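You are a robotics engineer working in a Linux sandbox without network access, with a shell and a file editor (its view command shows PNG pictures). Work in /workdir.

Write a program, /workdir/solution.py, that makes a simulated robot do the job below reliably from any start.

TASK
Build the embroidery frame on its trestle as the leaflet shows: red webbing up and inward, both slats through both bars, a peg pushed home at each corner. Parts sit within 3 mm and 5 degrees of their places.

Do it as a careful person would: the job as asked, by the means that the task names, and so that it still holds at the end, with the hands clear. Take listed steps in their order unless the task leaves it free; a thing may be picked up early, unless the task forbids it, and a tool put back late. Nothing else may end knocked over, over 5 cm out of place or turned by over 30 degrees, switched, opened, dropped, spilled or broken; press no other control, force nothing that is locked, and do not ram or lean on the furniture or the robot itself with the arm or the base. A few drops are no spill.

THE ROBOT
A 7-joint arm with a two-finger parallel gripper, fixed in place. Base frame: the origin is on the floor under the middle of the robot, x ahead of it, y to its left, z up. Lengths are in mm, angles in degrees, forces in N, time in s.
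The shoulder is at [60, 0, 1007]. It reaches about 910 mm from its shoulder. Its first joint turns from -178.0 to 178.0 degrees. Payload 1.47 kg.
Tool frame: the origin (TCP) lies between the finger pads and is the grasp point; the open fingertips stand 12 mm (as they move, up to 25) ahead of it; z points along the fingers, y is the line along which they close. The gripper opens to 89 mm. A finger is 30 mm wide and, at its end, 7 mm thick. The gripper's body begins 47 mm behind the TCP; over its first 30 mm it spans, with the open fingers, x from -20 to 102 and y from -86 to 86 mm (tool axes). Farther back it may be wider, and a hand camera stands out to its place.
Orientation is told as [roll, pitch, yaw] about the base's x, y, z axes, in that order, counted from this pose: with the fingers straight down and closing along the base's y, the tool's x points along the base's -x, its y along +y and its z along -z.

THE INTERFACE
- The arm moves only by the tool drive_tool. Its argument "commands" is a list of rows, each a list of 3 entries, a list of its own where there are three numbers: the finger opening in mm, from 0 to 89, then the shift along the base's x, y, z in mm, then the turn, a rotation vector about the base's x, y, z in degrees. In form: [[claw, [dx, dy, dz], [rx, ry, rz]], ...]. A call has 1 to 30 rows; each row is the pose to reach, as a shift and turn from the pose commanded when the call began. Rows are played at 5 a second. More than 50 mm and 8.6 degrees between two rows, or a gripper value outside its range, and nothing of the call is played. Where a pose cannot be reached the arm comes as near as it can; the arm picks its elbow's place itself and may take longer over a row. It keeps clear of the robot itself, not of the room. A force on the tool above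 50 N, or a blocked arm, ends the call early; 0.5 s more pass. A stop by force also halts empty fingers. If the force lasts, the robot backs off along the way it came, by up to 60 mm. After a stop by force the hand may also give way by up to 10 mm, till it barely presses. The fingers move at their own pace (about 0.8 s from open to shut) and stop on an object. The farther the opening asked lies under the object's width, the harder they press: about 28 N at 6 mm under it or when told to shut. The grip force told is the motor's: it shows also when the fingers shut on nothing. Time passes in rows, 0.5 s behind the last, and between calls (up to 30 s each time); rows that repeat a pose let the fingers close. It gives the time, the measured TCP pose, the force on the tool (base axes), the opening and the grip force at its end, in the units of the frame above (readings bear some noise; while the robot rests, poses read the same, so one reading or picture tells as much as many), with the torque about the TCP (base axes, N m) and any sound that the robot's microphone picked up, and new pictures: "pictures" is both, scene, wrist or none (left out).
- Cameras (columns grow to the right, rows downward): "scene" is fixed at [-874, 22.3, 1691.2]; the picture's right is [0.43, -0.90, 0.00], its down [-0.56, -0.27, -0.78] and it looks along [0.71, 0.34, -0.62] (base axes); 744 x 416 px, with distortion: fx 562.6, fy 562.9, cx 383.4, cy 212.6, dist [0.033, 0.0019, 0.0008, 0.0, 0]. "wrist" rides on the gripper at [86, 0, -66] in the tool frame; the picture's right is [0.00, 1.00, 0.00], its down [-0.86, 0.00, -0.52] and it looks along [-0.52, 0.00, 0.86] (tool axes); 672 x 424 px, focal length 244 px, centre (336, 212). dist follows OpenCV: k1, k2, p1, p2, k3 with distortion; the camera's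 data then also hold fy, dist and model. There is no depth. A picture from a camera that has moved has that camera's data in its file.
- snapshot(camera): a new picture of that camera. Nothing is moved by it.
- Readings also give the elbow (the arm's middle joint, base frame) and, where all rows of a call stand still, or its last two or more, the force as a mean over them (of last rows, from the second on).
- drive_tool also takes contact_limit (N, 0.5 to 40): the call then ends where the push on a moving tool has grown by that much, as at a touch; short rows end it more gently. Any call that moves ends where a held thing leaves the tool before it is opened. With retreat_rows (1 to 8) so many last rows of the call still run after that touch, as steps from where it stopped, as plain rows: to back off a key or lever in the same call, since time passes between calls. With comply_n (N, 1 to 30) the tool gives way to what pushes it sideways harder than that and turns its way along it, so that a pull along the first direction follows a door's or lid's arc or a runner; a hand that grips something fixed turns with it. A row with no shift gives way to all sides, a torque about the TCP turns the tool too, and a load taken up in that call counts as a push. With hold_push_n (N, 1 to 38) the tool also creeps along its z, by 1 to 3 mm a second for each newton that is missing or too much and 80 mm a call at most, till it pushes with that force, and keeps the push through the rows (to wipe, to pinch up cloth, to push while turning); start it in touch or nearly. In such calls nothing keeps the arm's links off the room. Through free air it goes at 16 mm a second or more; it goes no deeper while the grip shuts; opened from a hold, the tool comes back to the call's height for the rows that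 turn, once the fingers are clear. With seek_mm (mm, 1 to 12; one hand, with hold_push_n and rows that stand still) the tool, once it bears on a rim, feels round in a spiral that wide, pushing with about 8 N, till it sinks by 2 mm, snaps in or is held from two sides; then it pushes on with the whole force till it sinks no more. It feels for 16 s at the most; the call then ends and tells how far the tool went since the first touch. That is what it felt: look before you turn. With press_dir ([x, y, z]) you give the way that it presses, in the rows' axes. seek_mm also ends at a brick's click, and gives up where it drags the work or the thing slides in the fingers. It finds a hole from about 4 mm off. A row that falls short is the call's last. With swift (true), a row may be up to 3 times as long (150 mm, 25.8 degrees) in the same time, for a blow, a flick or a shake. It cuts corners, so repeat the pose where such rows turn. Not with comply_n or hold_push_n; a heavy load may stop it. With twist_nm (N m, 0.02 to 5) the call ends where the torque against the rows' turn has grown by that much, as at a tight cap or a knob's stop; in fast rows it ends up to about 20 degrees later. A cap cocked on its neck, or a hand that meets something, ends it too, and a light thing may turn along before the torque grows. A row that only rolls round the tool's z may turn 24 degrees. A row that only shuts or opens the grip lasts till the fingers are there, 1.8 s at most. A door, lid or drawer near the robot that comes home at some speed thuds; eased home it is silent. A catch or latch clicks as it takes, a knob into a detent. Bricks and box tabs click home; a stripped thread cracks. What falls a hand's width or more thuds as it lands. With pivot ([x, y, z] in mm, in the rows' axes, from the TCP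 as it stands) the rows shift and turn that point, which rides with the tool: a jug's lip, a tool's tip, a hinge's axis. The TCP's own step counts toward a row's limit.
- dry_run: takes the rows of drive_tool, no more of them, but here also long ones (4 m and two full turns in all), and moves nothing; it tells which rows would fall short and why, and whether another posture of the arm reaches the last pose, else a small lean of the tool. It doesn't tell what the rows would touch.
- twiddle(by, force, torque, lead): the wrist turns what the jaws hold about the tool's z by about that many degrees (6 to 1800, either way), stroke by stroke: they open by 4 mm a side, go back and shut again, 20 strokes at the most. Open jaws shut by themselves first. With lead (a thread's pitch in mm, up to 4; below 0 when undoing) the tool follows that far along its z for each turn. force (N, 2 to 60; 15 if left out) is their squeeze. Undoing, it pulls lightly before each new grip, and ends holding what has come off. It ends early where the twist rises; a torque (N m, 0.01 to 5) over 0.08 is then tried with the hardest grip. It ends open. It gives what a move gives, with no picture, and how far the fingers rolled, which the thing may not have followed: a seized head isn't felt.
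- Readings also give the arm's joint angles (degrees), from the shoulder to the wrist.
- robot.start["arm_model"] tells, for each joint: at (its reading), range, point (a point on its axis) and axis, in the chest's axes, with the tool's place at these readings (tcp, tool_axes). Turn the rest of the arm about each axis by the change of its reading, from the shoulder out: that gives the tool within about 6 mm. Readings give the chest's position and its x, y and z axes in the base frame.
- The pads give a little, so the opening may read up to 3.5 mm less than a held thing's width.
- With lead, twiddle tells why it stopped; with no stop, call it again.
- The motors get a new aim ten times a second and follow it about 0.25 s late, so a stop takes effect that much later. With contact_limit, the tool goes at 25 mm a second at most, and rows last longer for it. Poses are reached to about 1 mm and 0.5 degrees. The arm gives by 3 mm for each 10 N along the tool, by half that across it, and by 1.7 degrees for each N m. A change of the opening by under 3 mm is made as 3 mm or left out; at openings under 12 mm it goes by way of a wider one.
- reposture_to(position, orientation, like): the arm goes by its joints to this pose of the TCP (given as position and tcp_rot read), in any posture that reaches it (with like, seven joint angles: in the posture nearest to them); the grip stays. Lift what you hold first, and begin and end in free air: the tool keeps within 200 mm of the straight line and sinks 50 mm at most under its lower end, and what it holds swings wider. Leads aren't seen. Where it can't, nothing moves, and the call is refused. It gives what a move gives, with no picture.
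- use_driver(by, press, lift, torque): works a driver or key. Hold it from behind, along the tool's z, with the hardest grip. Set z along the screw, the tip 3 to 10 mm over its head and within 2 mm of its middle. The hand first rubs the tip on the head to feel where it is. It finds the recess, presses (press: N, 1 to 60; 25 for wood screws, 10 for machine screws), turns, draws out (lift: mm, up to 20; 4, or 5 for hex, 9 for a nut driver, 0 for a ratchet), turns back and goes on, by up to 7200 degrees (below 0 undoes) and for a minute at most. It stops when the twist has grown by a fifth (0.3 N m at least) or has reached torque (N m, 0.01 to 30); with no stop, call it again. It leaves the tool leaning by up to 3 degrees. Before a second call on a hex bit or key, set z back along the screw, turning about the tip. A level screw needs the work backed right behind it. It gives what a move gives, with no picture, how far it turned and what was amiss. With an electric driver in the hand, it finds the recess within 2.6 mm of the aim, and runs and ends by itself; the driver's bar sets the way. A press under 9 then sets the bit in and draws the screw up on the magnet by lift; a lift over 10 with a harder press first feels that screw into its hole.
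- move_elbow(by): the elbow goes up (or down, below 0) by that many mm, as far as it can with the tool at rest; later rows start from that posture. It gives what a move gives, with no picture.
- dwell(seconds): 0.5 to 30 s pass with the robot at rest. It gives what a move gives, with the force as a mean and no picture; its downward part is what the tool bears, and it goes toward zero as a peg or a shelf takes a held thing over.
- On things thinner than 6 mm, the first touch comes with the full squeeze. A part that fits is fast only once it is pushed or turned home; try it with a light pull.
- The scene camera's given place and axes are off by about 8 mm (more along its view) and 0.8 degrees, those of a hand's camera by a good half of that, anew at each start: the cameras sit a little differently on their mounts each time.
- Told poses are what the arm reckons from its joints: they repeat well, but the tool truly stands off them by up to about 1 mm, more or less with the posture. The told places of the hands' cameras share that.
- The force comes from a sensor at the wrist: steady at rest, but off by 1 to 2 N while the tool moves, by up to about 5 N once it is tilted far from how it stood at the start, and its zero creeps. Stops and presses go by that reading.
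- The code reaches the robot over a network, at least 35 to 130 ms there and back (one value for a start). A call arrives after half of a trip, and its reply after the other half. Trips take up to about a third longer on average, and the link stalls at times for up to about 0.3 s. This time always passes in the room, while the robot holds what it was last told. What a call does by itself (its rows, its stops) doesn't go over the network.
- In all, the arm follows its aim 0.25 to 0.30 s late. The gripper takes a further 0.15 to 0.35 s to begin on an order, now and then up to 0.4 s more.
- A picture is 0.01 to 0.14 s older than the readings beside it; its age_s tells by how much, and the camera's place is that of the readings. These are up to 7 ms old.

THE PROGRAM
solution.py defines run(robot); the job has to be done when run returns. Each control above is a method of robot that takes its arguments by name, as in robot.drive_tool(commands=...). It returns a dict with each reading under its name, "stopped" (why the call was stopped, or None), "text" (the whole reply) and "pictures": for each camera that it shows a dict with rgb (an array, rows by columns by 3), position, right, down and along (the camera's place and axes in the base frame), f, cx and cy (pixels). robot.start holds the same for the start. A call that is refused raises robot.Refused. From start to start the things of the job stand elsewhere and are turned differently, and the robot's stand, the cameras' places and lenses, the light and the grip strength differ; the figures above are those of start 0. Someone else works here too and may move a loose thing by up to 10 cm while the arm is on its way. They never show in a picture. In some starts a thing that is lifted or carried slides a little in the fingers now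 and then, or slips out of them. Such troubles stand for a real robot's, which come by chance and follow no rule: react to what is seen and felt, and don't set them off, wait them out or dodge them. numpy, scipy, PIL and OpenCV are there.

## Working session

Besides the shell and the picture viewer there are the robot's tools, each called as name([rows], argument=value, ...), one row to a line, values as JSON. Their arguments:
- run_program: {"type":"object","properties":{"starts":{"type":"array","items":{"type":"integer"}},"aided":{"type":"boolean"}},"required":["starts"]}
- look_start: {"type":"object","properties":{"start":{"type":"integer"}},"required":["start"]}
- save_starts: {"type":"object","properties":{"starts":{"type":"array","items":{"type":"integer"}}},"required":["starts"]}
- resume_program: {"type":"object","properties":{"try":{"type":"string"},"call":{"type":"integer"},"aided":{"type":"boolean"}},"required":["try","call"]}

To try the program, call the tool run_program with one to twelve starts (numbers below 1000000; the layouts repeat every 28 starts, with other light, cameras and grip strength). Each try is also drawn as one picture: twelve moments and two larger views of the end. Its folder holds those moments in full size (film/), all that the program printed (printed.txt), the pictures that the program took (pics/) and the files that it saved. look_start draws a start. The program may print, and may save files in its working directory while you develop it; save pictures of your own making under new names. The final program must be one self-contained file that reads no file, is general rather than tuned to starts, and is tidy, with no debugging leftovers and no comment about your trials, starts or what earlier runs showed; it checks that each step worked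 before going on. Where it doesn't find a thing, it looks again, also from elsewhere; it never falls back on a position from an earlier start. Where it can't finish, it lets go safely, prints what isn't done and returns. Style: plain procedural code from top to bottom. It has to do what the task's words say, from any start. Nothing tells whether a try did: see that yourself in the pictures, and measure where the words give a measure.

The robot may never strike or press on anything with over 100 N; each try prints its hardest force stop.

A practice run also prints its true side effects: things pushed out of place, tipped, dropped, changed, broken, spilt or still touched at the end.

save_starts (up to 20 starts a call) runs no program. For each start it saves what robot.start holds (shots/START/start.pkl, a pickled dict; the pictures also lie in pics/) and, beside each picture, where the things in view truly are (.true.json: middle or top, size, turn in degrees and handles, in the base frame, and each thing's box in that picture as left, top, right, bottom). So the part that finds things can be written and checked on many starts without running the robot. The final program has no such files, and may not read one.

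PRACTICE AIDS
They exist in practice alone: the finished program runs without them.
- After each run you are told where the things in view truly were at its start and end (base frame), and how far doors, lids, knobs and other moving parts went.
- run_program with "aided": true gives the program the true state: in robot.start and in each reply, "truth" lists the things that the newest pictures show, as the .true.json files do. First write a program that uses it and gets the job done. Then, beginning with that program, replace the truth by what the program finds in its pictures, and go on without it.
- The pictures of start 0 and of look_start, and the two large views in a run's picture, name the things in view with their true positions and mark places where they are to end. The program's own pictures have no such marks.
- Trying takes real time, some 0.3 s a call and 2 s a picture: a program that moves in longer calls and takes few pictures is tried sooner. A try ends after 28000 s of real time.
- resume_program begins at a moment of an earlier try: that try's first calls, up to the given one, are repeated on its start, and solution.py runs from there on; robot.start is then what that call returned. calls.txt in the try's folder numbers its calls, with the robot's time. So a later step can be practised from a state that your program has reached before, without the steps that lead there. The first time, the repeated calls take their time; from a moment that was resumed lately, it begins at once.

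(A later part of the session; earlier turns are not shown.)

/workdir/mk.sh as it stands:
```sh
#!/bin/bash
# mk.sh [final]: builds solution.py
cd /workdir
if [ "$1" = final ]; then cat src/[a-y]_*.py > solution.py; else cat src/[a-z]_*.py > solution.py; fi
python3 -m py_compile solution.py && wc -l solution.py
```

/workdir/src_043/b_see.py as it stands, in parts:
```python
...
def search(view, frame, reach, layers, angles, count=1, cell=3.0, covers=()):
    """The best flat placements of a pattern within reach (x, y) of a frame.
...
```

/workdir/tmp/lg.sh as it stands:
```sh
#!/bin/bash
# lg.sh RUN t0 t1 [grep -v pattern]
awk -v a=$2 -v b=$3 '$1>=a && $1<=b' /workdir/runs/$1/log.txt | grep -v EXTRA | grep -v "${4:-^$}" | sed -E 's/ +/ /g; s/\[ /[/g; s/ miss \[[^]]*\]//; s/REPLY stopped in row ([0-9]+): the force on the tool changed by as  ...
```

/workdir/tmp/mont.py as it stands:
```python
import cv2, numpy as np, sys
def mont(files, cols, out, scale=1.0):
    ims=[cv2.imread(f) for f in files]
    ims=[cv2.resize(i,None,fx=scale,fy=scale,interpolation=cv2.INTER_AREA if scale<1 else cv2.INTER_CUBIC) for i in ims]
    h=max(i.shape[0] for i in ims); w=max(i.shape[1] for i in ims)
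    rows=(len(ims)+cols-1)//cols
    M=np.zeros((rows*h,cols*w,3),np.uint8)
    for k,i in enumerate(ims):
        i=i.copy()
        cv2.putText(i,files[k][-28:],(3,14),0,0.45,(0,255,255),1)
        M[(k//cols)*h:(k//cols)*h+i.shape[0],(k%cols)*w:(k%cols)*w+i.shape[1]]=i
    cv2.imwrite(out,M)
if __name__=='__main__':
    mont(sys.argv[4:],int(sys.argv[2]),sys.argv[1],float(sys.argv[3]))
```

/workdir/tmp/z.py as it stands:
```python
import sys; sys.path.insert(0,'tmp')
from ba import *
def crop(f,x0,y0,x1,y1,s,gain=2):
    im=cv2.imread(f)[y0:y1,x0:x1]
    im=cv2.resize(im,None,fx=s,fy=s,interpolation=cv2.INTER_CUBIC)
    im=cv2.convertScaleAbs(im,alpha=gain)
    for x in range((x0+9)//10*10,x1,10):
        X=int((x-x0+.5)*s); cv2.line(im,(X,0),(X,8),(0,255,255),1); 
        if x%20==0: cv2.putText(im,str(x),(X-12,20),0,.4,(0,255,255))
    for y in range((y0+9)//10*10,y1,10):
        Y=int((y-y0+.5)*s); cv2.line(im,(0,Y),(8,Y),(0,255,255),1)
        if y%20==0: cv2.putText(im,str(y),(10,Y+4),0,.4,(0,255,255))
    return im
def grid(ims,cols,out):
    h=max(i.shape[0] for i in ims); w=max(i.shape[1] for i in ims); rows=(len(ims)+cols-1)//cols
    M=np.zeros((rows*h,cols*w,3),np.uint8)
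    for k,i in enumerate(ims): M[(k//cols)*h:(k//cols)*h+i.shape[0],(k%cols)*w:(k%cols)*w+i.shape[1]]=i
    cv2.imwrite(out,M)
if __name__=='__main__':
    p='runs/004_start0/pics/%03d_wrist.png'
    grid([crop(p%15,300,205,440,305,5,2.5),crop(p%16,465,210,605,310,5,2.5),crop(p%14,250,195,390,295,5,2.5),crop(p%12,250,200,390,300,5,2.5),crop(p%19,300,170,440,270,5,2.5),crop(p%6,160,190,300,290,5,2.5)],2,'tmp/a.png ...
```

View /workdir/tmp/a.png

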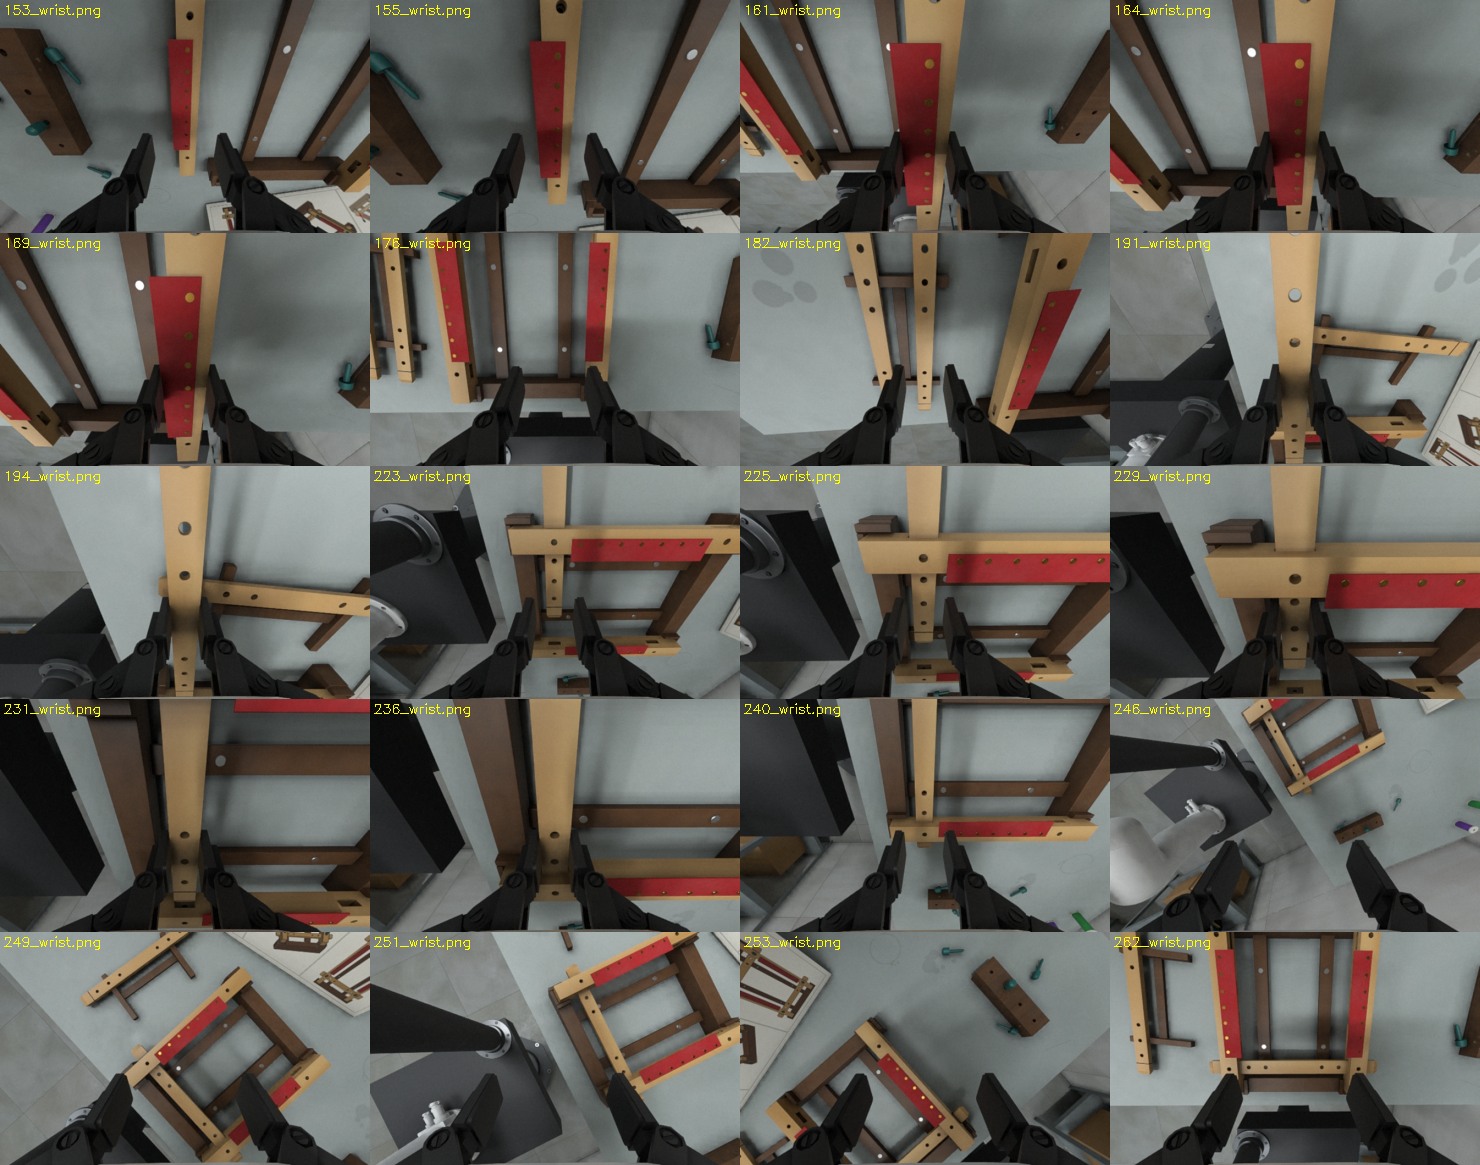

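```bash
cd /workdir/runs/044_start1021/pics && python3 ../../../tmp/mont.py /workdir/tmp/a.png 3 0.72 246_wrist.png 249_wrist.png 251_wrist.png 253_wrist.png 255_wrist.png 262_wrist.png 265_wrist.png 270_wrist.png 272_wrist.png 280_wrist.png 284_wrist.png 288_wrist.png; for i in 004 179 246 249 251 253 255 262 265; do echo $i $(tr -d '\n ' < ${i}_wrist.json | cut -c1-80); done; cat /workdir/tmp/dev.py | head -50
```

```text
004 {"position":[27.9,394.9,1221.2],"right":[1.0,0.009,0.0019],"down":[0.009,-1.0,0.
179 {"position":[30.5,396.8,1220.0],"right":[1.0,-0.0001,0.0004],"down":[-0.0001,-1.
246 {"position":[30.5,396.8,1219.8],"right":[0.4989,0.8667,-0.0007],"down":[0.7953,-
249 {"position":[-86.1,456.8,1050.3],"right":[0.6716,0.7408,-0.0012],"down":[0.7408,
251 {"position":[-22.4,286.3,1050.3],"right":[0.4444,0.8958,0.0009],"down":[0.8959,-
253 {"position":[171.3,530.7,1049.8],"right":[0.7485,-0.6631,0.0019],"down":[-0.6631
255 {"position":[-49.5,530.3,1050.7],"right":[0.7474,0.6644,0.0005],"down":[0.6644,-
262 {"position":[0.8,466.8,1020.6],"right":[1.0,0.0028,-0.0003],"down":[0.0028,-0.98
265 {"position":[30.3,397.0,1220.4],"right":[1.0,0.003,0.004],"down":[0.003,-1.0,0.0
import sys,json,glob,pickle,time,os
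sys.path.insert(0,'/workdir/tmp')
import numpy as np, cv2
from z import grid
np.set_printoptions(precision=2,suppress=True,linewidth=170)
src=''.join(open(f).read() for f in sorted(glob.glob('/workdir/src/[a-y]_*.py')))
exec(compile(src,'all','exec'))
S['mount']=np.eye(4)
NOM=np.eye(4); NOM[:3,:3]=np.array([[0,1,0],[-.8563,0,-.5164],[-.5164,0,.8563]]).T; NOM[:3,:3]=Rotation.from_matrix(NOM[:3,:3]).as_matrix(); NOM[:3,3]=[86.3,0,-66.3]
def lv(f,gap=89):
    j=json.load(open(f.replace('.png','.json'))); j['rgb']=cv2.imread(f)[...,::-1].copy()
    v=make_view(j,None,gap)
    if 'wrist' in f: v['tool']=v['told']@inv(NOM)
    v['raw']=j['rgb'][...,::-1].copy(); v['name']=f
    return v
def draw(v,items,s=2,gain=1.4,covers=()):
    im=cv2.resize(cv2.convertScaleAbs(v['raw'],alpha=gain),None,fx=s,fy=s,interpolation=cv2.INTER_CUBIC)
    for T,shape in items:
        pts,px,n,k,sz=outline(v,T,shape,hidden(v,covers))[:5]
        if not len(px): continue
        d,st=edges(v,px,n,k,2)
        for p,dd,ss in zip(px,d,st):
            col=(255,0,0) if ss<.05 else (0,255,0) if abs(dd)<.5 else (0,255,255) if dd>0 else (255,0,255)
            cv2.circle(im,tuple(np.round(((p+.5)*s-.5)*16).astype(int)),int(16*max(1,s/4)),col,-1,cv2.LINE_AA,4)
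    return im
def six(T): return np.r_[T[:3,3],rotvec(T)]
```

View /workdir/tmp/a.png

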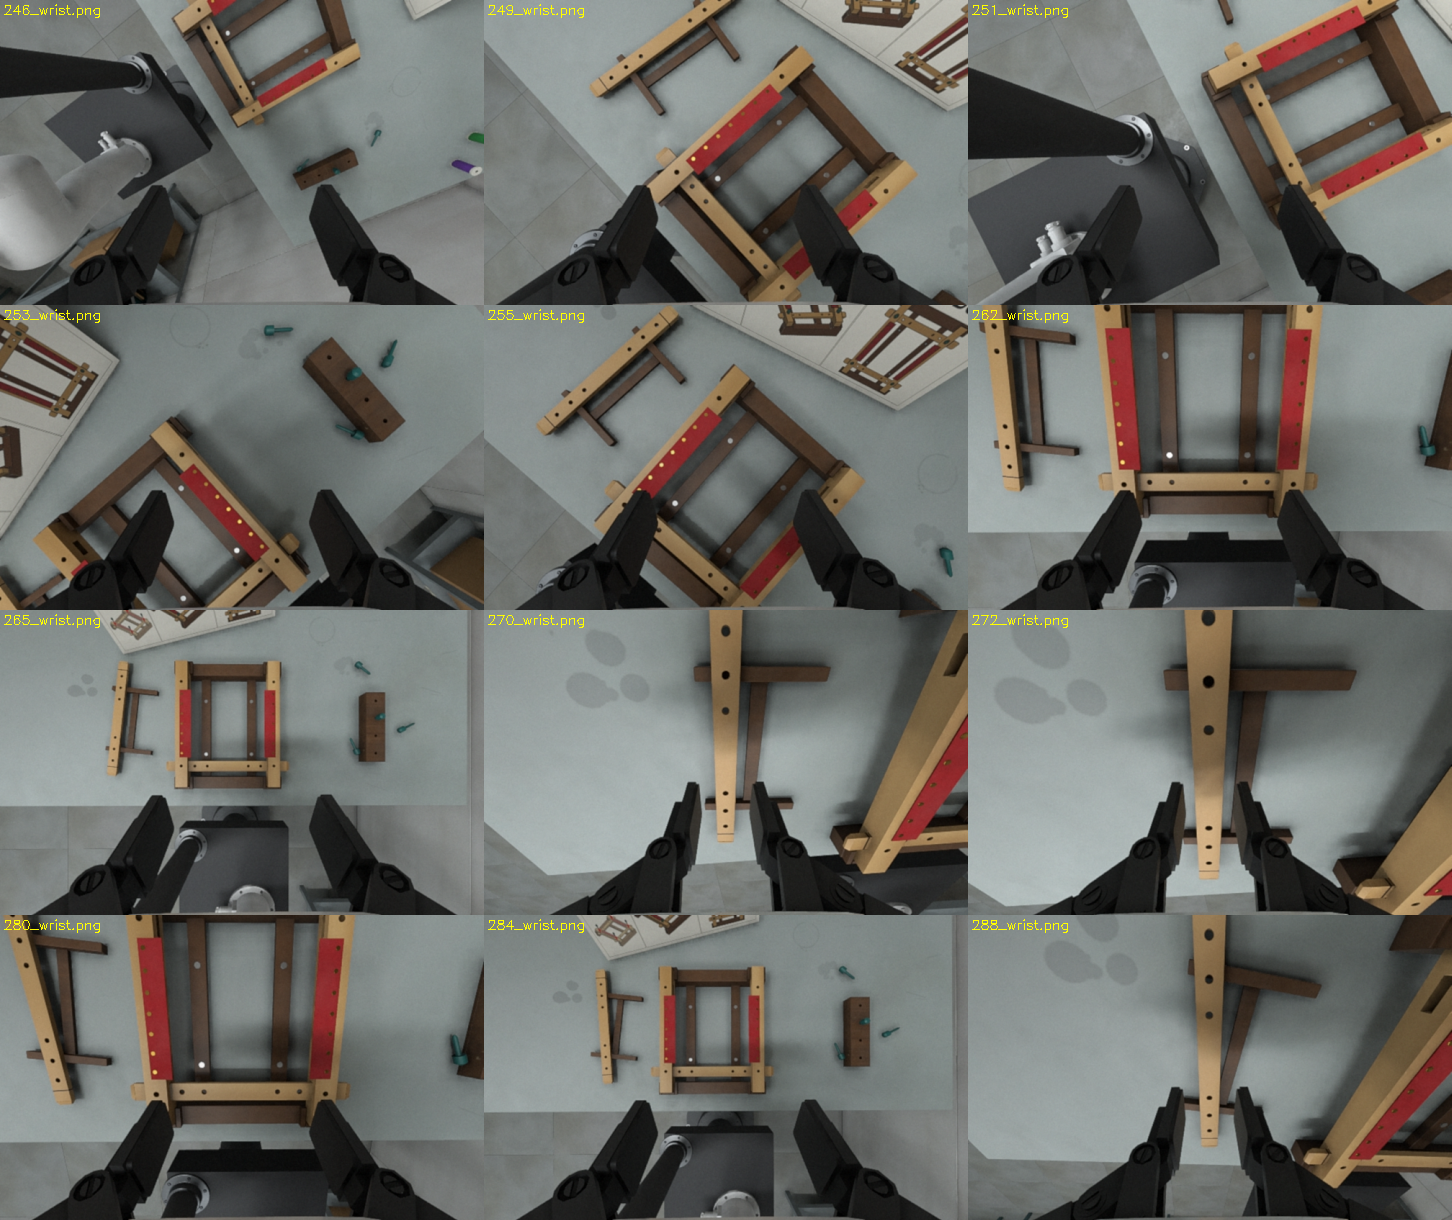

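```bash
cd /workdir; grep -l "sticks in" runs/0[34]*/printed.txt | tr '\n' ' '; ./mk.sh
```

```text
runs/037_start1013/printed.txt runs/042_start119/printed.txt runs/044_start1023/printed.txt runs/044_start1028/printed.txt 1864 solution.py
```

run_program(starts=[1023,1028], aided=true)

```text
start 1023: the program ran to its end; ended at 600 s after 384 calls; force stops 0; side effects: none; picture: runs/045_start1023/film.png
truly, at the start (base frame, mm): frame bar middle [549.0, 376.0, 755.0], turned -60.0 degrees; frame slat middle [240.0, 645.0, 755.0], turned 57.0 degrees; frame bar middle [584.0, 231.0, 755.0], turned -46.0 degrees; frame slat middle [294.0, 610.0, 755.0], turned 57.0 degrees; corner peg middle [589.0, 6.0, 747.0], turned 9.0 degrees; corner peg middle [669.0, 79.0, 747.0], turned 19.0 degrees; corner peg middle [800.0, 214.0, 747.0], turned -25.0 degrees; corner peg middle [708.0, 391.0, 747.0], turned 145.0 degrees; slat rest middle [267.0, 628.0, 746.0], turned -33.0 degrees
truly, at the end (base frame, mm): frame bar middle [305.0, 525.0, 789.0], turned -45.0 degrees; frame slat middle [450.0, 521.0, 787.0], turned 135.0 degrees; frame bar middle [454.0, 376.0, 789.0], turned 135.0 degrees; frame slat middle [309.0, 380.0, 787.0], turned 135.0 degrees; corner peg middle [231.0, 458.0, 793.0], turned 46.0 degrees; corner peg middle [527.0, 444.0, 793.0], turned -154.0 degrees; corner peg middle [372.0, 598.0, 793.0], turned -135.0 degrees; corner peg middle [387.0, 302.0, 793.0], turned -120.0 degrees; slat rest middle [267.0, 628.0, 746.0], turned -33.0 degrees; leaflet middle [705.0, 617.0, 873.0], turned -40.0 degrees; corner peg block middle [648.0, 181.0, 755.0], turned -45.0 degrees
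The frame is built.
calls 385 looks 81 cpu 25 []

start 1028: the program ran to its end; ended at 1028 s after 635 calls; force stops 0; side effects: hw pin0 on the floor; picture: runs/045_start1028/film.png
truly, at the start (base frame, mm): frame bar middle [565.0, 379.0, 755.0], turned -57.0 degrees; frame slat middle [216.0, 640.0, 755.0], turned 39.0 degrees; frame bar middle [633.0, 318.0, 755.0], turned -45.0 degrees; frame slat middle [257.0, 591.0, 755.0], turned 39.0 degrees; corner peg middle [479.0, 140.0, 747.0], turned 119.0 degrees; corner peg middle [672.0, 61.0, 747.0], turned 153.0 degrees; corner peg middle [605.0, 208.0, 747.0], turned -34.0 degrees; corner peg middle [799.0, 230.0, 747.0], turned -82.0 degrees
truly, at the end (base frame, mm): frame bar middle [305.0, 525.0, 789.0], turned -45.0 degrees; frame slat middle [450.0, 521.0, 787.0], turned 135.0 degrees; frame bar middle [454.0, 376.0, 789.0], turned 135.0 degrees; frame slat middle [309.0, 379.0, 787.0], turned -45.0 degrees; corner peg middle [528.0, 443.0, 793.0], turned -150.0 degrees; corner peg middle [386.0, 302.0, 793.0], turned 150.0 degrees; corner peg middle [372.0, 599.0, 793.0], turned -120.0 degrees
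Trying again: the bar is no longer where it was
Trying again: the bar doesn't sink into its pockets
Trying again: the peg has slipped out of the fingers
Trying again: no loose peg is to be seen
Trying again: no loose peg is to be seen
Trying again: no loose peg is to be seen
Trying again: no loose peg is to be seen
Trying again: no loose peg is to be seen
Trying again: no loose peg is to be seen
Trying again: no loose peg is to be seen
Trying again: no loose peg is to be seen
Trying again: no loose peg is to be seen
Trying again: no loose peg is to be seen
Trying again: no loose peg is to be seen
Trying again: no loose peg is to be seen
Not seen in place: near left peg.
calls 636 looks 183 cpu 50 ['42', '152', '406', '644', '678', '713', '748', '784', '818', '852', '887', '921', '954', '988', '1024']
```

```bash
cd /workdir && W=230 tmp/lg.sh 045_start1028 355 430 | grep -v "fit \|plan_peg" | head -60; grep -n "peg has slipped" -B2 runs/045_start1028/log.txt | cut -c1-400
```

```text
 355 claw 34 33.9 F [0.3 -0.7 0.1]
 356 reposture [-2.27 99.25 150.68] [53 40 1 72 -1 68 99] like off 0.0
 358 look 56 tool [-1.56 99.54 150.38 0.12 -0.1 -179.83] gap 33.9
 361 move True limit 4 [-0.31 99.9 98.88] [0.09 0.25 0.24] F [-0.2 -0.5 0.1] [53 43 1 76 -1 61 98]
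 362 look 57 tool [-0.31 99.9 99.18 0.12 -0.1 -179.83] gap 33.9
 365 move True limit 4 [-0.04 99.72 64.68] [0.39 0.06 -0.6 ] F [-0.1 -0.5 0.2] [52 46 1 76 0 59 98]
 366 claw 0 24.2 F [0. -0.6 0.1]
 366 PICKED slat 5
 367 move True limit 6 [1.65 99.3 64.98] [-0.07 -0.28 0.2 ] F [-0.1 -0.7 0. ] [52 46 1 76 0 58 98]
 368 look 58 tool [1.94 99.44 64.78 1.14 1.2 179.86] gap 24.2
 370 claw 34 33.5 F [0.1 -0.9 0.2]
 371 move True [1.55 98.97 149.48] [-0.42 -0.57 -0.4 ] F [-0.3 -0.7 -0.6] [52 41 1 71 0 69 98]
 372 look 59 tool [1.55 99.54 149.88 1.14 1.2 179.86] gap 33.5
 373 claw 89 88.5 F [-0.1 -0.7 0.2]
 373 easiest 0.03 of 90
 377 reposture [329.79 -100.18 278.48] [14 -12 -2 131 27 37 -51] like off 1.0
 378 look 60 tool [329.86 -99.83 278.38 24.1 24.36 -87.43] gap 88.5
 378 find_parts ('block',) [[382, 0, 15, 0, 0, 0]]
 378 find_pegs () [[444, 129, 7, 86, -29, -29], [296, -134, 8, 16, 119, 119], [479, -53, 7, 18, -118, -118], [330, 4, 7, 12, -122, -121]]
 379 claw 89 88.5 F [0.2 -0.4 0.6]
 379 easiest 1.62 of 88
 383 reposture [256.28 -136.33 95.96] [33 4 0 139 -51 40 116] like off 0.0
 384 look 61 tool [256.57 -136.47 95.76 46.89 1.27 -169.76] gap 88.5
 384 find_pegs () [[328, 6, 7, 11, -121, -122], [295, -132, 8, 17, 119, 119], [442, 132, 7, 90, -9, -9]]
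 386 claw 27 26.9 F [-0.1 -0.6 0.4]
 389 reposture [295.32 -129.9 113.13] [20 20 0 109 -3 69 -7] like off 0.0
 390 look 62 tool [295.39 -130.12 113.03 -16.64 -12.48 -105.25] gap 26.5
 393 move True limit 4 [296.43 -130.25 61.43] [-0.41 -0.08 0.1 ] F [-0.3 -0.5 -0.5] [20 25 0 111 -3 62 -7]
 393 look 63 tool [296.43 -130.1 61.83 -16.57 -12.54 -104.75] gap 26.5
 396 move True limit 4 [297.97 -130.14 28.63] [1.04 0.36 0.32] F [0.1 -0.3 -0.3] [20 28 0 112 -3 57 -7]
 398 claw 0 14.8 F [0.4 -0.3 0. ]
 398 PICKED peg 1
 399 move True limit 5 [297.26 -130.56 29.63] [-0.64 -0.5 -1.2 ] F [0.2 -0.5 -0.2] [20 28 0 112 -3 57 -7]
 401 move True [297.22 -131.41 90.03] [-0.07 -0.92 0.4 ] F [0. -0.4 -0.7] [20 21 0 111 -3 65 -7]
 401 easiest 1.42 of 84
 402 reposture [286.65 -101.08 97.7 ] [18 23 3 107 1 66 -14] like off 2.0
 403 reposture [276.08 -71.03 106.77] [19 25 2 103 7 66 -22] like off 1.0
 404 reposture [263.68 -39.71 118.34] [20 26 2 98 12 66 -31] like off 0.0
 406 REPLY the held thing left the tool; the commanded pose is now the measured one | clock: 405.6 position: [527.7, 249.6, 862.4] tcp_rot: [-23.2, -0.8, -124.8] ft_force: [0.2, -0.5, -0.4] ft_torque: [0.08, 0.04, -0.02] finger_ga
 406 HEARD thud, thud
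 406 MISHAP the peg has slipped out of the fingers
 407 claw 10.0 10.1 F [0.3 -0.4 -0.2]
 408 move True [247.71 -38.98 149.65] [0.35 -0.64 -0.3 ] F [-0.2 -0.5 -1. ] [18 26 3 95 18 74 -42]
 409 HEARD thud, thud, thud, thud
 409 claw 89 88.9 F [0.3 -0.3 -0.8]
 409 easiest 0.86 of 90
 412 reposture [-20.61 -54.6 178.37] [56 0 8 133 -44 34 83] like off 8.0
 413 look 64 tool [-20.04 -54.46 178.27 32.37 18.66 -116.58] gap 88.9
 413 out_of_place left bar 0.8273750599250125
 413 out_of_place right bar 0.47198304582960304
 413 out_of_place near slat 1.0834687968796608
 413 out_of_place far slat 0.7429776888337625
 413 CHECK doubted []
 414 claw 89 88.9 F [0.4 -0.6 0.4]
 414 easiest 0.03 of 90
 418 reposture [330.21 -99.48 278.48] [17 -12 -4 131 25 37 -49] like off 3.0
 419 look 65 tool [329.93 -99.34 278.48 24.21 24.14 -87.86] gap 88.9
 419 find_parts ('block',) [[382, 0, 15, 0, 0, 0]]
 419 find_pegs () [[444, 129, 7, 86, -29, -29], [479, -53, 7, 18, -118, -118], [330, 4, 7, 12, -121, -121]]
 420 claw 89 88.9 F [0.2 -0.7 0. ]
680-  406   REPLY the held thing left the tool; the commanded pose is now the measured one | clock: 405.6 position: [527.7, 249.6, 862.4] tcp_rot: [-23.2, -0.8, -124.8] ft_force: [0.2, -0.5, -0.4] ft_torque: [0.08, 0.04, -0.02] finger_gap: 0.0 grasp_force: 22.5 joint angles: [18.3, 28.2, 2.7, 96.3, 18.3, 70.6, -42.6] elbow: [235.0, 60.1, 1240.0] chest
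681-  406   HEARD thud, thud
682:  406 MISHAP the peg has slipped out of the fingers
```

```bash
cd /workdir && W=200 tmp/lg.sh 045_start1028 105 160 | head -70
```

```text
 106 move True limit 4 [272.2 85.58 40.69] [-0.26 -0.6 -0.06] F [0.2 -0.5 0.4] [46 52 -25 76 24 58 151]
 107 claw 0 36.7 F [-0.4 -0.6 2.8]
 107 PICKED bar 2
 109 move True [272.1 85.27 140.59] [-0.07 -0.35 -0.2 ] F [0.7 -0.3 -2.2] [46 45 -27 71 21 69 154]
 112 reposture [105.96 1.16 149.26] [41 19 3 105 -1 56 0] like off 3.0
 113 look 20 tool [105.53 1.16 149.76 -0.46 -0.27 -90.23] gap 36.7
 113 fit bar [20] share 0.90 [110.83 0.4 123.34 -1.31 1.48 179.48] moved [-0.85 0.07 0.33 0.98 0.94 -0.25]
 114 move True [105.23 -0.18 96.96] [0.14 -0.48 0.46] F [0.5 -0.2 -0.7] [40 23 4 109 -1 47 -1]
 115 move True [104.52 0.53 95.36] [-0.46 0.26 -1.12] F [0.8 -0.4 -1.4] [40 23 4 109 -1 47 -1]
 116 look 21 tool [104.66 0.53 95.66 -0.23 0.91 -89.63] gap 36.7
 116 fit bar [21] share 0.90 [109.84 0.19 68.82 1.71 0.18 -179.94] moved [-0.15 0.05 -0.36 -0.16 0.85 -0.03]
 116 fit trestle [21] share 0.98 [0.29 0.01 0.34 0. 0. -0.05] moved [0.29 0.01 0.34 0. 0. -0.05]
 117 move True [106.29 0.03 89.66] [0.65 -0.29 0.4 ] F [0.2 -0.1 -1.3] [39 24 4 110 0 47 -2]
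 117 move True [104.87 -0.26 89.16] [-0.77 -0.51 -0.1 ] F [0.2 -0.4 -1.4] [39 24 4 110 0 46 -2]
 119 TOUCH row 7
 119 move False limit 7 [106. 0.02 82.66] [1.13 0.3 9.5 ] F [1.3 -1.2 -1.3] [41 24 2 110 1 46 -3]
 120 move True [104.38 -0.04 95.16] [-1.63 -0.07 0.5 ] F [0.2 -0.3 -1.6] [41 23 2 109 1 48 -3]
 121 look 22 tool [104.74 0.18 95.16 -1.17 1.69 -89.62] gap 36.7
 121 fit bar [22] share 0.85 [109.03 0.32 68.42 -0.12 1.05 -179.98] moved [0.36 -0.54 0.2 -0.66 -0.06 -0.04]
 121 fit bar [22] share 0.89 [109.58 0.24 69.11 3.66 0.53 -179.92] moved [1.3 -0.45 0.24 -0.28 -5.65 0.01]
 121 fit bar [22] share 0.86 [108.58 0.39 67.99 3.16 -1.48 179.96] moved [-0.74 -0.61 0.48 -0.98 6. -0.04]
 121 fit bar [22] share 0.84 [110.95 -0.01 71.18 14.08 -0.66 -179.34] moved [0.98 -0.2 1.42 0.5 -7.01 0.21]
 121 fit bar [22] share 0.85 [107.94 0.52 67.77 7.52 -1.96 179.81] moved [-1.63 -0.75 1.02 -1.33 11.22 0. ]
 121 fit bar [22] share 0.85 [108.88 0.41 67.76 -1.07 1.65 -179.98] moved [0.39 -0.6 3.53 -1.04 -0.67 -0.05]
 121 fit bar [22] share 0.85 [109.3 0.34 68.34 1.81 1.15 -179.96] moved [1. -0.53 3.46 -0.68 -6.83 -0.04]
 121 fit bar [22] share 0.85 [108.56 0.45 67.47 3.26 -1.93 179.96] moved [-0.36 -0.64 3.94 -1.26 5.94 -0.02]
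 121 fit bar [22] share 0.90 [109.86 0.23 69.05 5.83 0.62 -179.86] moved [1.39 -0.42 3.49 -0.29 -12.28 0.02]
 121 fit bar [22] share 0.80 [108.04 0.55 67.09 6.77 -2.38 179.84] moved [-0.93 -0.74 4.27 -1.59 11.7 0.05]
 121 fit bar [22] share 0.89 [109.12 0.24 68.85 0.41 0.58 -179.97] moved [0.28 -1.19 0.65 -4.36 0.25 -0.17]
 121 fit bar [22] share 0.89 [109.7 0.15 69.6 4.49 0.01 -179.89] moved [1.12 -1.06 0.72 -3.94 -5.15 -0.18]
 121 fit bar [22] share 0.85 [108.62 0.32 68.34 2.85 -1.04 179.96] moved [-0.73 -1.28 0.86 -4.7 6.18 -0.13]
 121 fit bar [22] share 0.78 [111.02 -0.07 71.54 14.63 -1.07 -179.26] moved [0.82 -0.74 1.74 -3.21 -6.68 -0.18]
 121 fit bar [22] share 0.84 [108.09 0.42 68.17 6.52 -1.38 179.84] moved [-1.65 -1.36 1.48 -4.96 11.84 -0.04]
 121 fit bar [22] share 0.84 [108.95 0.35 68.11 -0.63 1.26 -179.98] moved [0.31 -1.04 3.9 -4.79 -0.41 -0.16]
 121 fit bar [22] share 0.89 [109.4 0.27 68.72 2.44 0.74 -179.94] moved [0.85 -0.94 3.84 -4.41 -6.46 -0.19]
 121 fit bar [22] share 0.86 [108.6 0.39 67.76 2.95 -1.57 179.96] moved [-0.36 -1.09 4.25 -5.04 6.11 -0.11]
 121 fit bar [22] share 0.89 [110.28 0.09 69.96 8.88 -0.19 -179.7 ] moved [0.74 -0.71 4.24 -3.77 -10.35 -0.19]
 121 fit bar [22] share 0.85 [108.23 0.45 67.5 5.56 -1.88 179.89] moved [-0.99 -1.15 4.74 -5.27 12.45 -0. ]
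 121 fit bar [22] share 0.87 [108.94 0.39 68.01 -0.72 1.49 -179.98] moved [0.45 0.18 -0.2 3.06 -0.43 0.06]
 121 fit bar [22] share 0.89 [109.51 0.29 68.79 3.2 0.89 -179.93] moved [1.41 0.25 -0.04 3.48 -5.93 0.18]
 121 fit bar [22] share 0.85 [108.53 0.46 67.67 -3.5 1.86 -179.95] moved [-0.75 0.11 0.17 2.78 5.81 0.03]
 121 fit bar [22] share 0.80 [111.31 0.2 71.68 -16.4 -1.36 179.07] moved [0.49 0.18 1.83 3.23 -5.49 0.24]
 121 fit bar [22] share 0.80 [107.73 0.63 67.38 9.03 -2.52 179.75] moved [-1.53 -0.07 0.59 2.31 10.29 -0. ]
 121 fit bar [22] share 0.86 [108.82 0.46 67.48 -1.43 1.95 -179.98] moved [0.44 -0.11 3.26 2.77 -0.87 0.04]
 121 fit bar [22] share 0.88 [109.21 0.4 67.98 1.23 1.52 -179.98] moved [1.14 -0.05 3.13 3.09 -7.18 0.09]
 121 fit bar [22] share 0.85 [108.5 0.51 67.17 -3.64 2.28 -179.95] moved [-0.35 -0.16 3.64 2.51 5.72 0.04]
 121 fit bar [22] share 0.89 [109.76 0.32 68.65 5.17 1.11 -179.91] moved [1.59 0. 3.15 3.39 -12.67 0.19]
 121 fit bar [22] share 0.83 [107.89 0.64 66.75 7.74 -2.83 179.8 ] moved [-0.89 -0.28 3.9 2.12 11.1 0.05]
 121 fit bar [22] share 0.58 [109.07 -6.06 68.33 0.25 0.95 -179.99] moved [0.36 -1.16 0.15 -0.6 0.17 -0.05]
 121 fit bar [22] share 0.62 [109.86 -7.2 69.2 5.98 0.23 -179.86] moved [1.05 -0.01 0.33 -0.09 -4.18 0.02]
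 121 fit bar [22] share 0.51 [107.07 -10.64 67.43 13.76 -2.35 179.38] moved [0.73 3.41 -0.26 -1.55 -0.76 -0.08]
 121 fit bar [22] share 0.59 [111.21 -7.2 71.36 16.27 -0.68 -179.15] moved [0.71 -0. 1.57 0.51 -5.61 0.21]
 121 fit bar [22] share 0.50 [107.02 -10.52 67.51 14.06 -2.22 179.32] moved [-0.75 3.3 0.53 -1.51 7.05 -0.06]
 121 fit bar [22] share 0.55 [108.91 -6.26 67.4 0.61 -1.63 179.97] moved [0.4 -0.93 3.21 -1.03 -0.37 -0.08]
 121 fit bar [22] share 0.60 [109.51 -6.6 68.01 -3.64 -0.97 179.95] moved [0.88 -0.59 3.15 -0.56 -5.67 -0.06]
 121 fit bar [22] share 0.51 [107.04 -9.94 66.41 13.52 -2.98 179.4 ] moved [1.04 2.74 2.7 -1.94 -0.61 -0.04]
 121 fit bar [22] share 0.69 [110.48 -3.12 69.39 10.89 0.17 -179.64] moved [0.74 -4.07 3.68 -0.01 -9.05 0.05]
 121 fit bar [22] share 0.52 [107.77 -7.43 66.69 8.55 -2.64 179.75] moved [-0.72 0.24 3.83 -1.76 10.57 0.06]
 121 fit bar [22] share 0.62 [109.16 -6.59 68.72 0.86 0.51 -179.99] moved [0.28 -1.36 0.57 -4.31 0.54 -0.2 ]
 121 fit bar [22] share 0.61 [110.37 -11.32 70.36 9.46 -0.52 -179.66] moved [0.42 3.46 1.12 -3.6 -1.98 -0.23]
 121 fit bar [22] share 0.50 [107.04 -9.64 67.9 13.95 -1.82 179.32] moved [0.82 1.63 0.03 -5.2 -0.91 0.04]
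 121 fit bar [22] share 0.59 [111.21 -7.7 71.71 16.3 -1.07 -179.12] moved [0.62 -0.1 1.86 -3.2 -5.61 -0.22]
 121 fit bar [22] share 0.52 [107.75 -10.84 68.1 8.91 -1.54 179.71] moved [-1.31 2.88 1.04 -5.07 10.31 -0. ]
 121 fit bar [22] share 0.63 [109.02 -2.92 67.88 -0.05 -1.13 179.98] moved [0.28 -4.77 3.97 -4.7 0.02 -0.21]
 121 fit bar [22] share 0.62 [109.62 -7.37 68.47 4.34 0.56 -179.93] moved [0.72 -0.32 3.56 -4.29 -5.25 -0.25]
 121 fit bar [22] share 0.50 [107.03 -6.67 66.83 13.69 -2.5 179.36] moved [1.11 -1.1 3.15 -5.63 -0.74 0.09]
 121 fit bar [22] share 0.61 [110.72 -11.14 70.28 12.42 -0.43 -179.48] moved [0.3 3.53 4.19 -3.61 -8.09 -0.24]
 121 fit bar [22] share 0.51 [107.9 -7.58 67.14 7.72 -2.06 179.77] moved [-0.72 -0.15 4.26 -5.39 11.08 0.03]
 121 fit bar [22] share 0.55 [108.95 -11.15 67.76 0.55 -1.48 179.99] moved [0.47 4.72 -0.09 3.07 -0.32 0.05]
 121 fit bar [22] share 0.61 [109.83 -11.3 68.78 5.63 0.66 -179.88] moved [1.1 4.83 0.27 3.63 -4.38 0.24]
```

```bash
cd /workdir && for r in 029 031 035 036 037 040 042 043 044 045; do n=$(ls -d runs/${r}_* 2>/dev/null | wc -l); echo "$r runs $n: peg $(cat runs/${r}_*/printed.txt | grep -c 'peg has slipped') bar $(cat runs/${r}_*/printed.txt | grep -c 'bar has slipped') slat $(cat runs/${r}_*/printed.txt | grep -c 'slat has slipped')  runs with any: $(grep -l slipped runs/${r}_*/printed.txt | wc -l)"; done; python3 - <<'E'
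import glob,re,collections
d=collections.defaultdict(list)
for f in sorted(glob.glob('/workdir/runs/0[1-4]*_start*/printed.txt')):
    m=re.search(r'(\d+)_start(\d+)',f); r,s=int(m[1]),int(m[2])
    if r<26 or r in (38,39): continue
    t=open(f).read()
    d[s%28].append('%d/%d:%s'%(r,s,''.join(x[0] for x in re.findall(r'the (\w+) has slipped',t)) or '-'))
for k in sorted(d): print(k,' '.join(d[k]))
E
```

```text
029 runs 8: peg 2 bar 0 slat 1  runs with any: 2
031 runs 5: peg 2 bar 3 slat 0  runs with any: 3
035 runs 7: peg 2 bar 0 slat 0  runs with any: 2
036 runs 4: peg 2 bar 0 slat 0  runs with any: 2
037 runs 12: peg 10 bar 2 slat 2  runs with any: 6
040 runs 12: peg 5 bar 3 slat 0  runs with any: 4
042 runs 12: peg 1 bar 1 slat 0  runs with any: 2
043 runs 4: peg 1 bar 3 slat 0  runs with any: 1
044 runs 10: peg 9 bar 6 slat 1  runs with any: 6
045 runs 2: peg 1 bar 0 slat 0  runs with any: 1
0 28/56:- 35/84:p 36/84:p 37/1008:- 42/112:-
1 28/57:b 37/1009:- 42/113:-
2 26/30:- 28/58:- 37/1010:- 42/114:p
3 32/59:- 33/59:- 34/59:s 37/1011:spp 42/115:-
4 32/60:- 33/60:- 34/60:- 35/88:- 37/1012:- 42/116:-
5 26/33:- 37/1013:sp 42/117:-
6 26/34:p 37/1014:- 42/118:-
7 35/63:p 37/1015:- 42/119:-
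8 26/36:- 37/1016:bpp 42/120:-
9 26/37:- 37/1017:pp 43/121:-
10 26/38:- 37/1018:b
11 26/39:- 37/1019:ppp 43/123:-
12 26/40:bsp 43/124:- 44/1020:p
13 26/41:- 35/69:- 44/1021:bbbbs
14 35/70:- 44/1022:-
15 26/43:- 27/43:- 43/127:bbbp 44/1023:- 45/1023:-
16 27/44:- 28/44:- 31/72:- 40/100:- 44/1024:bpppp
17 27/45:b 40/101:- 44/1025:bp
18 27/46:- 28/46:- 31/74:bp 40/102:- 44/1026:-
19 27/47:bp 28/47:b 35/75:- 40/103:p 44/1027:p
20 29/20:- 40/104:bpp 44/1028:pp 45/1028:p
21 29/21:- 31/49:bp 35/77:- 36/77:- 40/105:- 44/1029:-
22 29/22:- 40/106:- 42/134:-
23 29/23:s 40/107:p
24 29/24:- 40/108:- 42/136:b
25 29/25:- 40/109:bbp
26 29/26:- 40/110:-
27 29/27:pp 30/27:- 31/55:- 31/83:b 36/55:- 36/83:p 40/111:- 41/111:- 42/139:-
```

```bash
cd /workdir && W=170 tmp/lg.sh 045_start1028 92 200 | grep -v "fit bar\|easiest" | head -90
```

```text
 92 reposture [30.12 -129.48 378.64] [63 -34 -6 134 -13 50 19] like off 2.0
 93 look 17 tool [29.9 -129.12 378.64 24.23 24.25 -87.65] gap 88.9
 93 find_parts ('block',) [[379, 0, 15, 0, 0, 0]]
 93 find_pegs () [[294, -133, 8, 16, 119, 119], [328, 5, 7, 12, -121, -121], [476, -52, 7, 18, -118, -118], [443, 129, 7, 86, -29, -29]]
 93 find_parts ('bar',) [[268, 87, 14, 0, 0, 0]]
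 93 find_parts ('slat',) [[-188, 13, 16, 0, 0, 84], [-252, 20, 16, 0, 0, 84]]
 95 claw 54 53.8 F [0.2 -0.6 0. ]
 99 reposture [273.51 86.67 126.49] [47 46 -28 71 22 68 154] like off 2.0
 99 look 18 tool [272.94 86.53 126.19 0.2 -0.01 89.87] gap 53.8
 102 move True limit 4 [272.92 87.04 73.29] [0.27 0.52 -0.69] F [0.5 -0.5 0.1] [46 50 -26 73 23 63 153]
 103 look 19 tool [272.71 87.11 73.59 -0.27 0.78 89.86] gap 53.8
 106 move True limit 4 [272.2 85.58 40.69] [-0.26 -0.6 -0.06] F [0.2 -0.5 0.4] [46 52 -25 76 24 58 151]
 107 claw 0 36.7 F [-0.4 -0.6 2.8]
 107 PICKED bar 2
 109 move True [272.1 85.27 140.59] [-0.07 -0.35 -0.2 ] F [0.7 -0.3 -2.2] [46 45 -27 71 21 69 154]
 112 reposture [105.96 1.16 149.26] [41 19 3 105 -1 56 0] like off 3.0
 113 look 20 tool [105.53 1.16 149.76 -0.46 -0.27 -90.23] gap 36.7
 114 move True [105.23 -0.18 96.96] [0.14 -0.48 0.46] F [0.5 -0.2 -0.7] [40 23 4 109 -1 47 -1]
 115 move True [104.52 0.53 95.36] [-0.46 0.26 -1.12] F [0.8 -0.4 -1.4] [40 23 4 109 -1 47 -1]
 116 look 21 tool [104.66 0.53 95.66 -0.23 0.91 -89.63] gap 36.7
 116 fit trestle [21] share 0.98 [0.29 0.01 0.34 0. 0. -0.05] moved [0.29 0.01 0.34 0. 0. -0.05]
 117 move True [106.29 0.03 89.66] [0.65 -0.29 0.4 ] F [0.2 -0.1 -1.3] [39 24 4 110 0 47 -2]
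 117 move True [104.87 -0.26 89.16] [-0.77 -0.51 -0.1 ] F [0.2 -0.4 -1.4] [39 24 4 110 0 46 -2]
 119 TOUCH row 7
 119 move False limit 7 [106. 0.02 82.66] [1.13 0.3 9.5 ] F [1.3 -1.2 -1.3] [41 24 2 110 1 46 -3]
 120 move True [104.38 -0.04 95.16] [-1.63 -0.07 0.5 ] F [0.2 -0.3 -1.6] [41 23 2 109 1 48 -3]
 121 look 22 tool [104.74 0.18 95.16 -1.17 1.69 -89.62] gap 36.7
 121 fit trestle [22] share 0.99 [0.13 0.24 0.35 -0. 0. -0.01] moved [0.13 0.24 0.35 -0. 0. -0.01]
 124 move True [106.29 0.31 90.16] [0.48 -0.08 1.09] F [0.2 -0.3 -1.4] [41 24 2 109 2 48 -3]
 125 move True [106.43 0.31 87.96] [0.5 -0.05 -1.13] F [0.3 -0.2 -1.1] [41 24 2 109 2 48 -3]
 127 TOUCH row 8
 127 move False limit 7 [106.5 -0.19 80.06] [0.07 -0.49 8.1 ] F [-1.8 -2.1 1. ] [41 25 2 110 1 46 -3]
 128 move True [106.01 0.31 92.16] [-0.5 0.49 0.1 ] F [0.2 -0.5 -1.6] [41 24 2 108 1 48 -3]
 129 look 23 tool [105.58 0.31 91.56 -1.72 1.14 -89.63] gap 36.7
 129 fit trestle [23] share 0.98 [0.52 0.05 0.37 -0. 0. 0. ] moved [0.52 0.05 0.37 -0. 0. 0. ]
 132 move True [105.01 1.3 89.66] [0.61 0.46 0.56] F [0.3 -0.4 -1.4] [42 25 2 107 0 49 -2]
 133 move True [103.81 0.52 89.16] [-0.58 -0.28 0.06] F [0.3 -0.4 -1.4] [42 25 2 108 0 49 -2]
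 135 TOUCH row 6
 135 move False limit 7 [104.09 1.08 84.46] [0.29 0.58 11.3 ] F [0.1 -0.3 -0.3] [42 25 2 108 0 49 -2]
 135 move True [103.96 0.1 95.16] [-0.14 -0.99 -1.3 ] F [0. -0.5 -1.6] [42 24 2 107 0 50 -2]
 136 look 24 tool [104.03 0.32 96.26 -1.64 -0.35 -89.64] gap 36.7
 136 fit trestle [24] share 0.98 [0.28 0.14 0.4 0. 0.01 -0.03] moved [0.28 0.14 0.4 0. 0.01 -0.03]
 137 move True [106.71 1.16 88.46] [0.09 0.26 -0.44] F [0.1 -0.5 -1.6] [42 25 2 107 0 49 -2]
 139 TOUCH row 8
 139 move False limit 7 [106.57 0.44 79.66] [-0.14 -0.7 7.2 ] F [0. -0.7 -1.6] [42 26 2 108 0 48 -2]
 140 move True [106.22 0.81 91.66] [-0.35 0.35 -0. ] F [-0.3 -0.7 -1.7] [42 24 2 107 0 49 -2]
 141 look 25 tool [106.29 1.02 91.76 -1.64 -0.35 -89.64] gap 36.7
 141 fit trestle [25] share 0.98 [0.23 -0.12 0.43 0. 0.01 -0.04] moved [0.23 -0.12 0.43 0. 0.01 -0.04]
 142 move True [105.93 0.66 89.06] [0.86 0.7 0.19] F [0.3 -0.6 -1.5] [42 25 2 106 -2 51 0]
 142 move True [104.24 -0.05 88.56] [-0.78 -0.07 -0.29] F [-0.1 -0.8 -1.8] [43 25 2 106 -2 51 0]
 145 TOUCH row 9
 145 move False limit 7 [105.44 0.72 79.46] [1.2 0.79 6.9 ] F [2.9 -0.1 0.3] [43 26 2 106 -2 50 0]
 146 move True [104.17 -0.68 91.36] [-1.27 -1.42 -0.1 ] F [0.4 -0.4 -1.8] [42 25 2 106 -2 51 0]
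 147 look 26 tool [104.38 -0.47 91.56 -1.71 -2.31 -89.71] gap 36.7
 147 fit trestle [26] share 0.97 [0.35 0.05 0.3 0. 0. -0.04] moved [0.35 0.05 0.3 0. 0. -0.04]
 148 move True [104.94 1.37 88.36] [-0.07 -0.51 -0.47] F [0.3 -0.5 -1.6] [43 25 2 107 -2 49 0]
 148 move True [105.58 3. 89.05] [0.52 1.04 0.23] F [0. -0.5 -1.4] [43 25 2 107 -2 49 0]
 151 TOUCH row 9
 151 move False limit 7 [105.36 2.92 80.15] [-0.21 -0.06 7.1 ] F [0.6 -0.6 -0.1] [43 25 2 108 -2 47 0]
 152 move True [104.87 2.43 91.55] [-0.49 -0.5 -0.6 ] F [0. -0.7 -1.8] [43 24 2 108 -2 49 0]
 152 MISHAP the bar doesn't sink into its pockets
 153 move True [105.24 2.27 131.86] [0.35 -0.21 0.3 ] F [0.1 -0.6 -1.8] [42 21 2 105 -2 54 0]
 155 reposture [196.84 47.93 150.86] [44 30 -12 89 10 62 76] like off 0.0
 157 reposture [272.86 85.31 110.29] [46 46 -26 74 23 65 152] like off 1.0
 160 move True limit 4 [273.76 85.88 55.39] [0.46 0.39 -0.18] F [0. -0.3 -1.3] [45 50 -25 76 24 59 151]
 163 move True limit 3 [273.05 85.44 40.99] [-0.25 -0.04 1.42] F [0.1 -0.4 0.4] [45 51 -24 76 25 57 150]
 165 claw 43.3 42.9 F [0.2 -0.3 -0.1]
 167 move True [273.66 84.86 147.79] [0.64 -0.64 -2. ] F [0.3 -0.2 -0.9] [45 44 -26 70 21 70 153]
 168 claw 89 88.9 F [0.3 -0.3 0.1]
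 171 reposture [-20.11 -54.67 178.37] [63 0 1 133 -44 34 83] like off 1.0
 172 look 27 tool [-20.11 -54.67 178.37 32.06 18.48 -116.65] gap 88.9
 172 fit trestle [27] share 0.98 [-0.8 -0.72 0.06 0. 0. 0.17] moved [-0.8 -0.72 0.06 0. 0. 0.17]
 172 out_of_place left bar 0.49010133616155116
 172 CHECK doubted []
 172 claw 89 88.9 F [0.5 -0.4 0.5]
 175 reposture [30.05 -129.55 378.04] [63 -34 -6 134 -13 50 18] like off 2.0
 175 look 28 tool [29.98 -129.62 378.24 24.36 24.43 -87.52] gap 88.9
 175 find_parts ('block',) [[380, 0, 15, 0, 0, 0]]
 175 find_pegs () [[477, -52, 7, 18, -118, -118], [294, -133, 8, 16, 119, 119], [443, 129, 7, 87, -29, -29], [328, 5, 7, 12, -121, -121]]
 175 find_parts ('bar',) [[268, 87, 14, 0, 0, 0]]
 175 find_parts ('slat',) [[-188, 13, 16, 0, 0, 84], [-252, 20, 16, 0, 0, 84]]
 177 claw 54 53.8 F [0.2 -0.3 0.2]
 181 reposture [272.66 87.1 124.79] [47 46 -28 71 21 67 154] like off 2.0
 182 look 29 tool [272.94 86.96 126.09 0.12 -0.09 89.87] gap 53.8
 184 move True limit 4 [272.56 86.82 73.49] [0.05 0.12 -0.68] F [0.1 -0.4 0.6] [46 49 -26 74 23 62 153]
 185 look 30 tool [272.56 86.82 73.79 0.36 0.46 89.87] gap 53.8
 188 move True limit 4 [271.77 86.15 39.99] [-0.41 -0.23 -0.86] F [-0.3 -0.3 0.2] [46 52 -25 75 24 58 152]
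 190 claw 0 36.7 F [0.1 -0.7 -0.3]
 190 PICKED bar 3
 191 move True [272.38 86.55 140.59] [-0.21 -0.21 -0.8 ] F [0.1 -0.3 -2.4] [46 46 -27 69 21 71 154]
```

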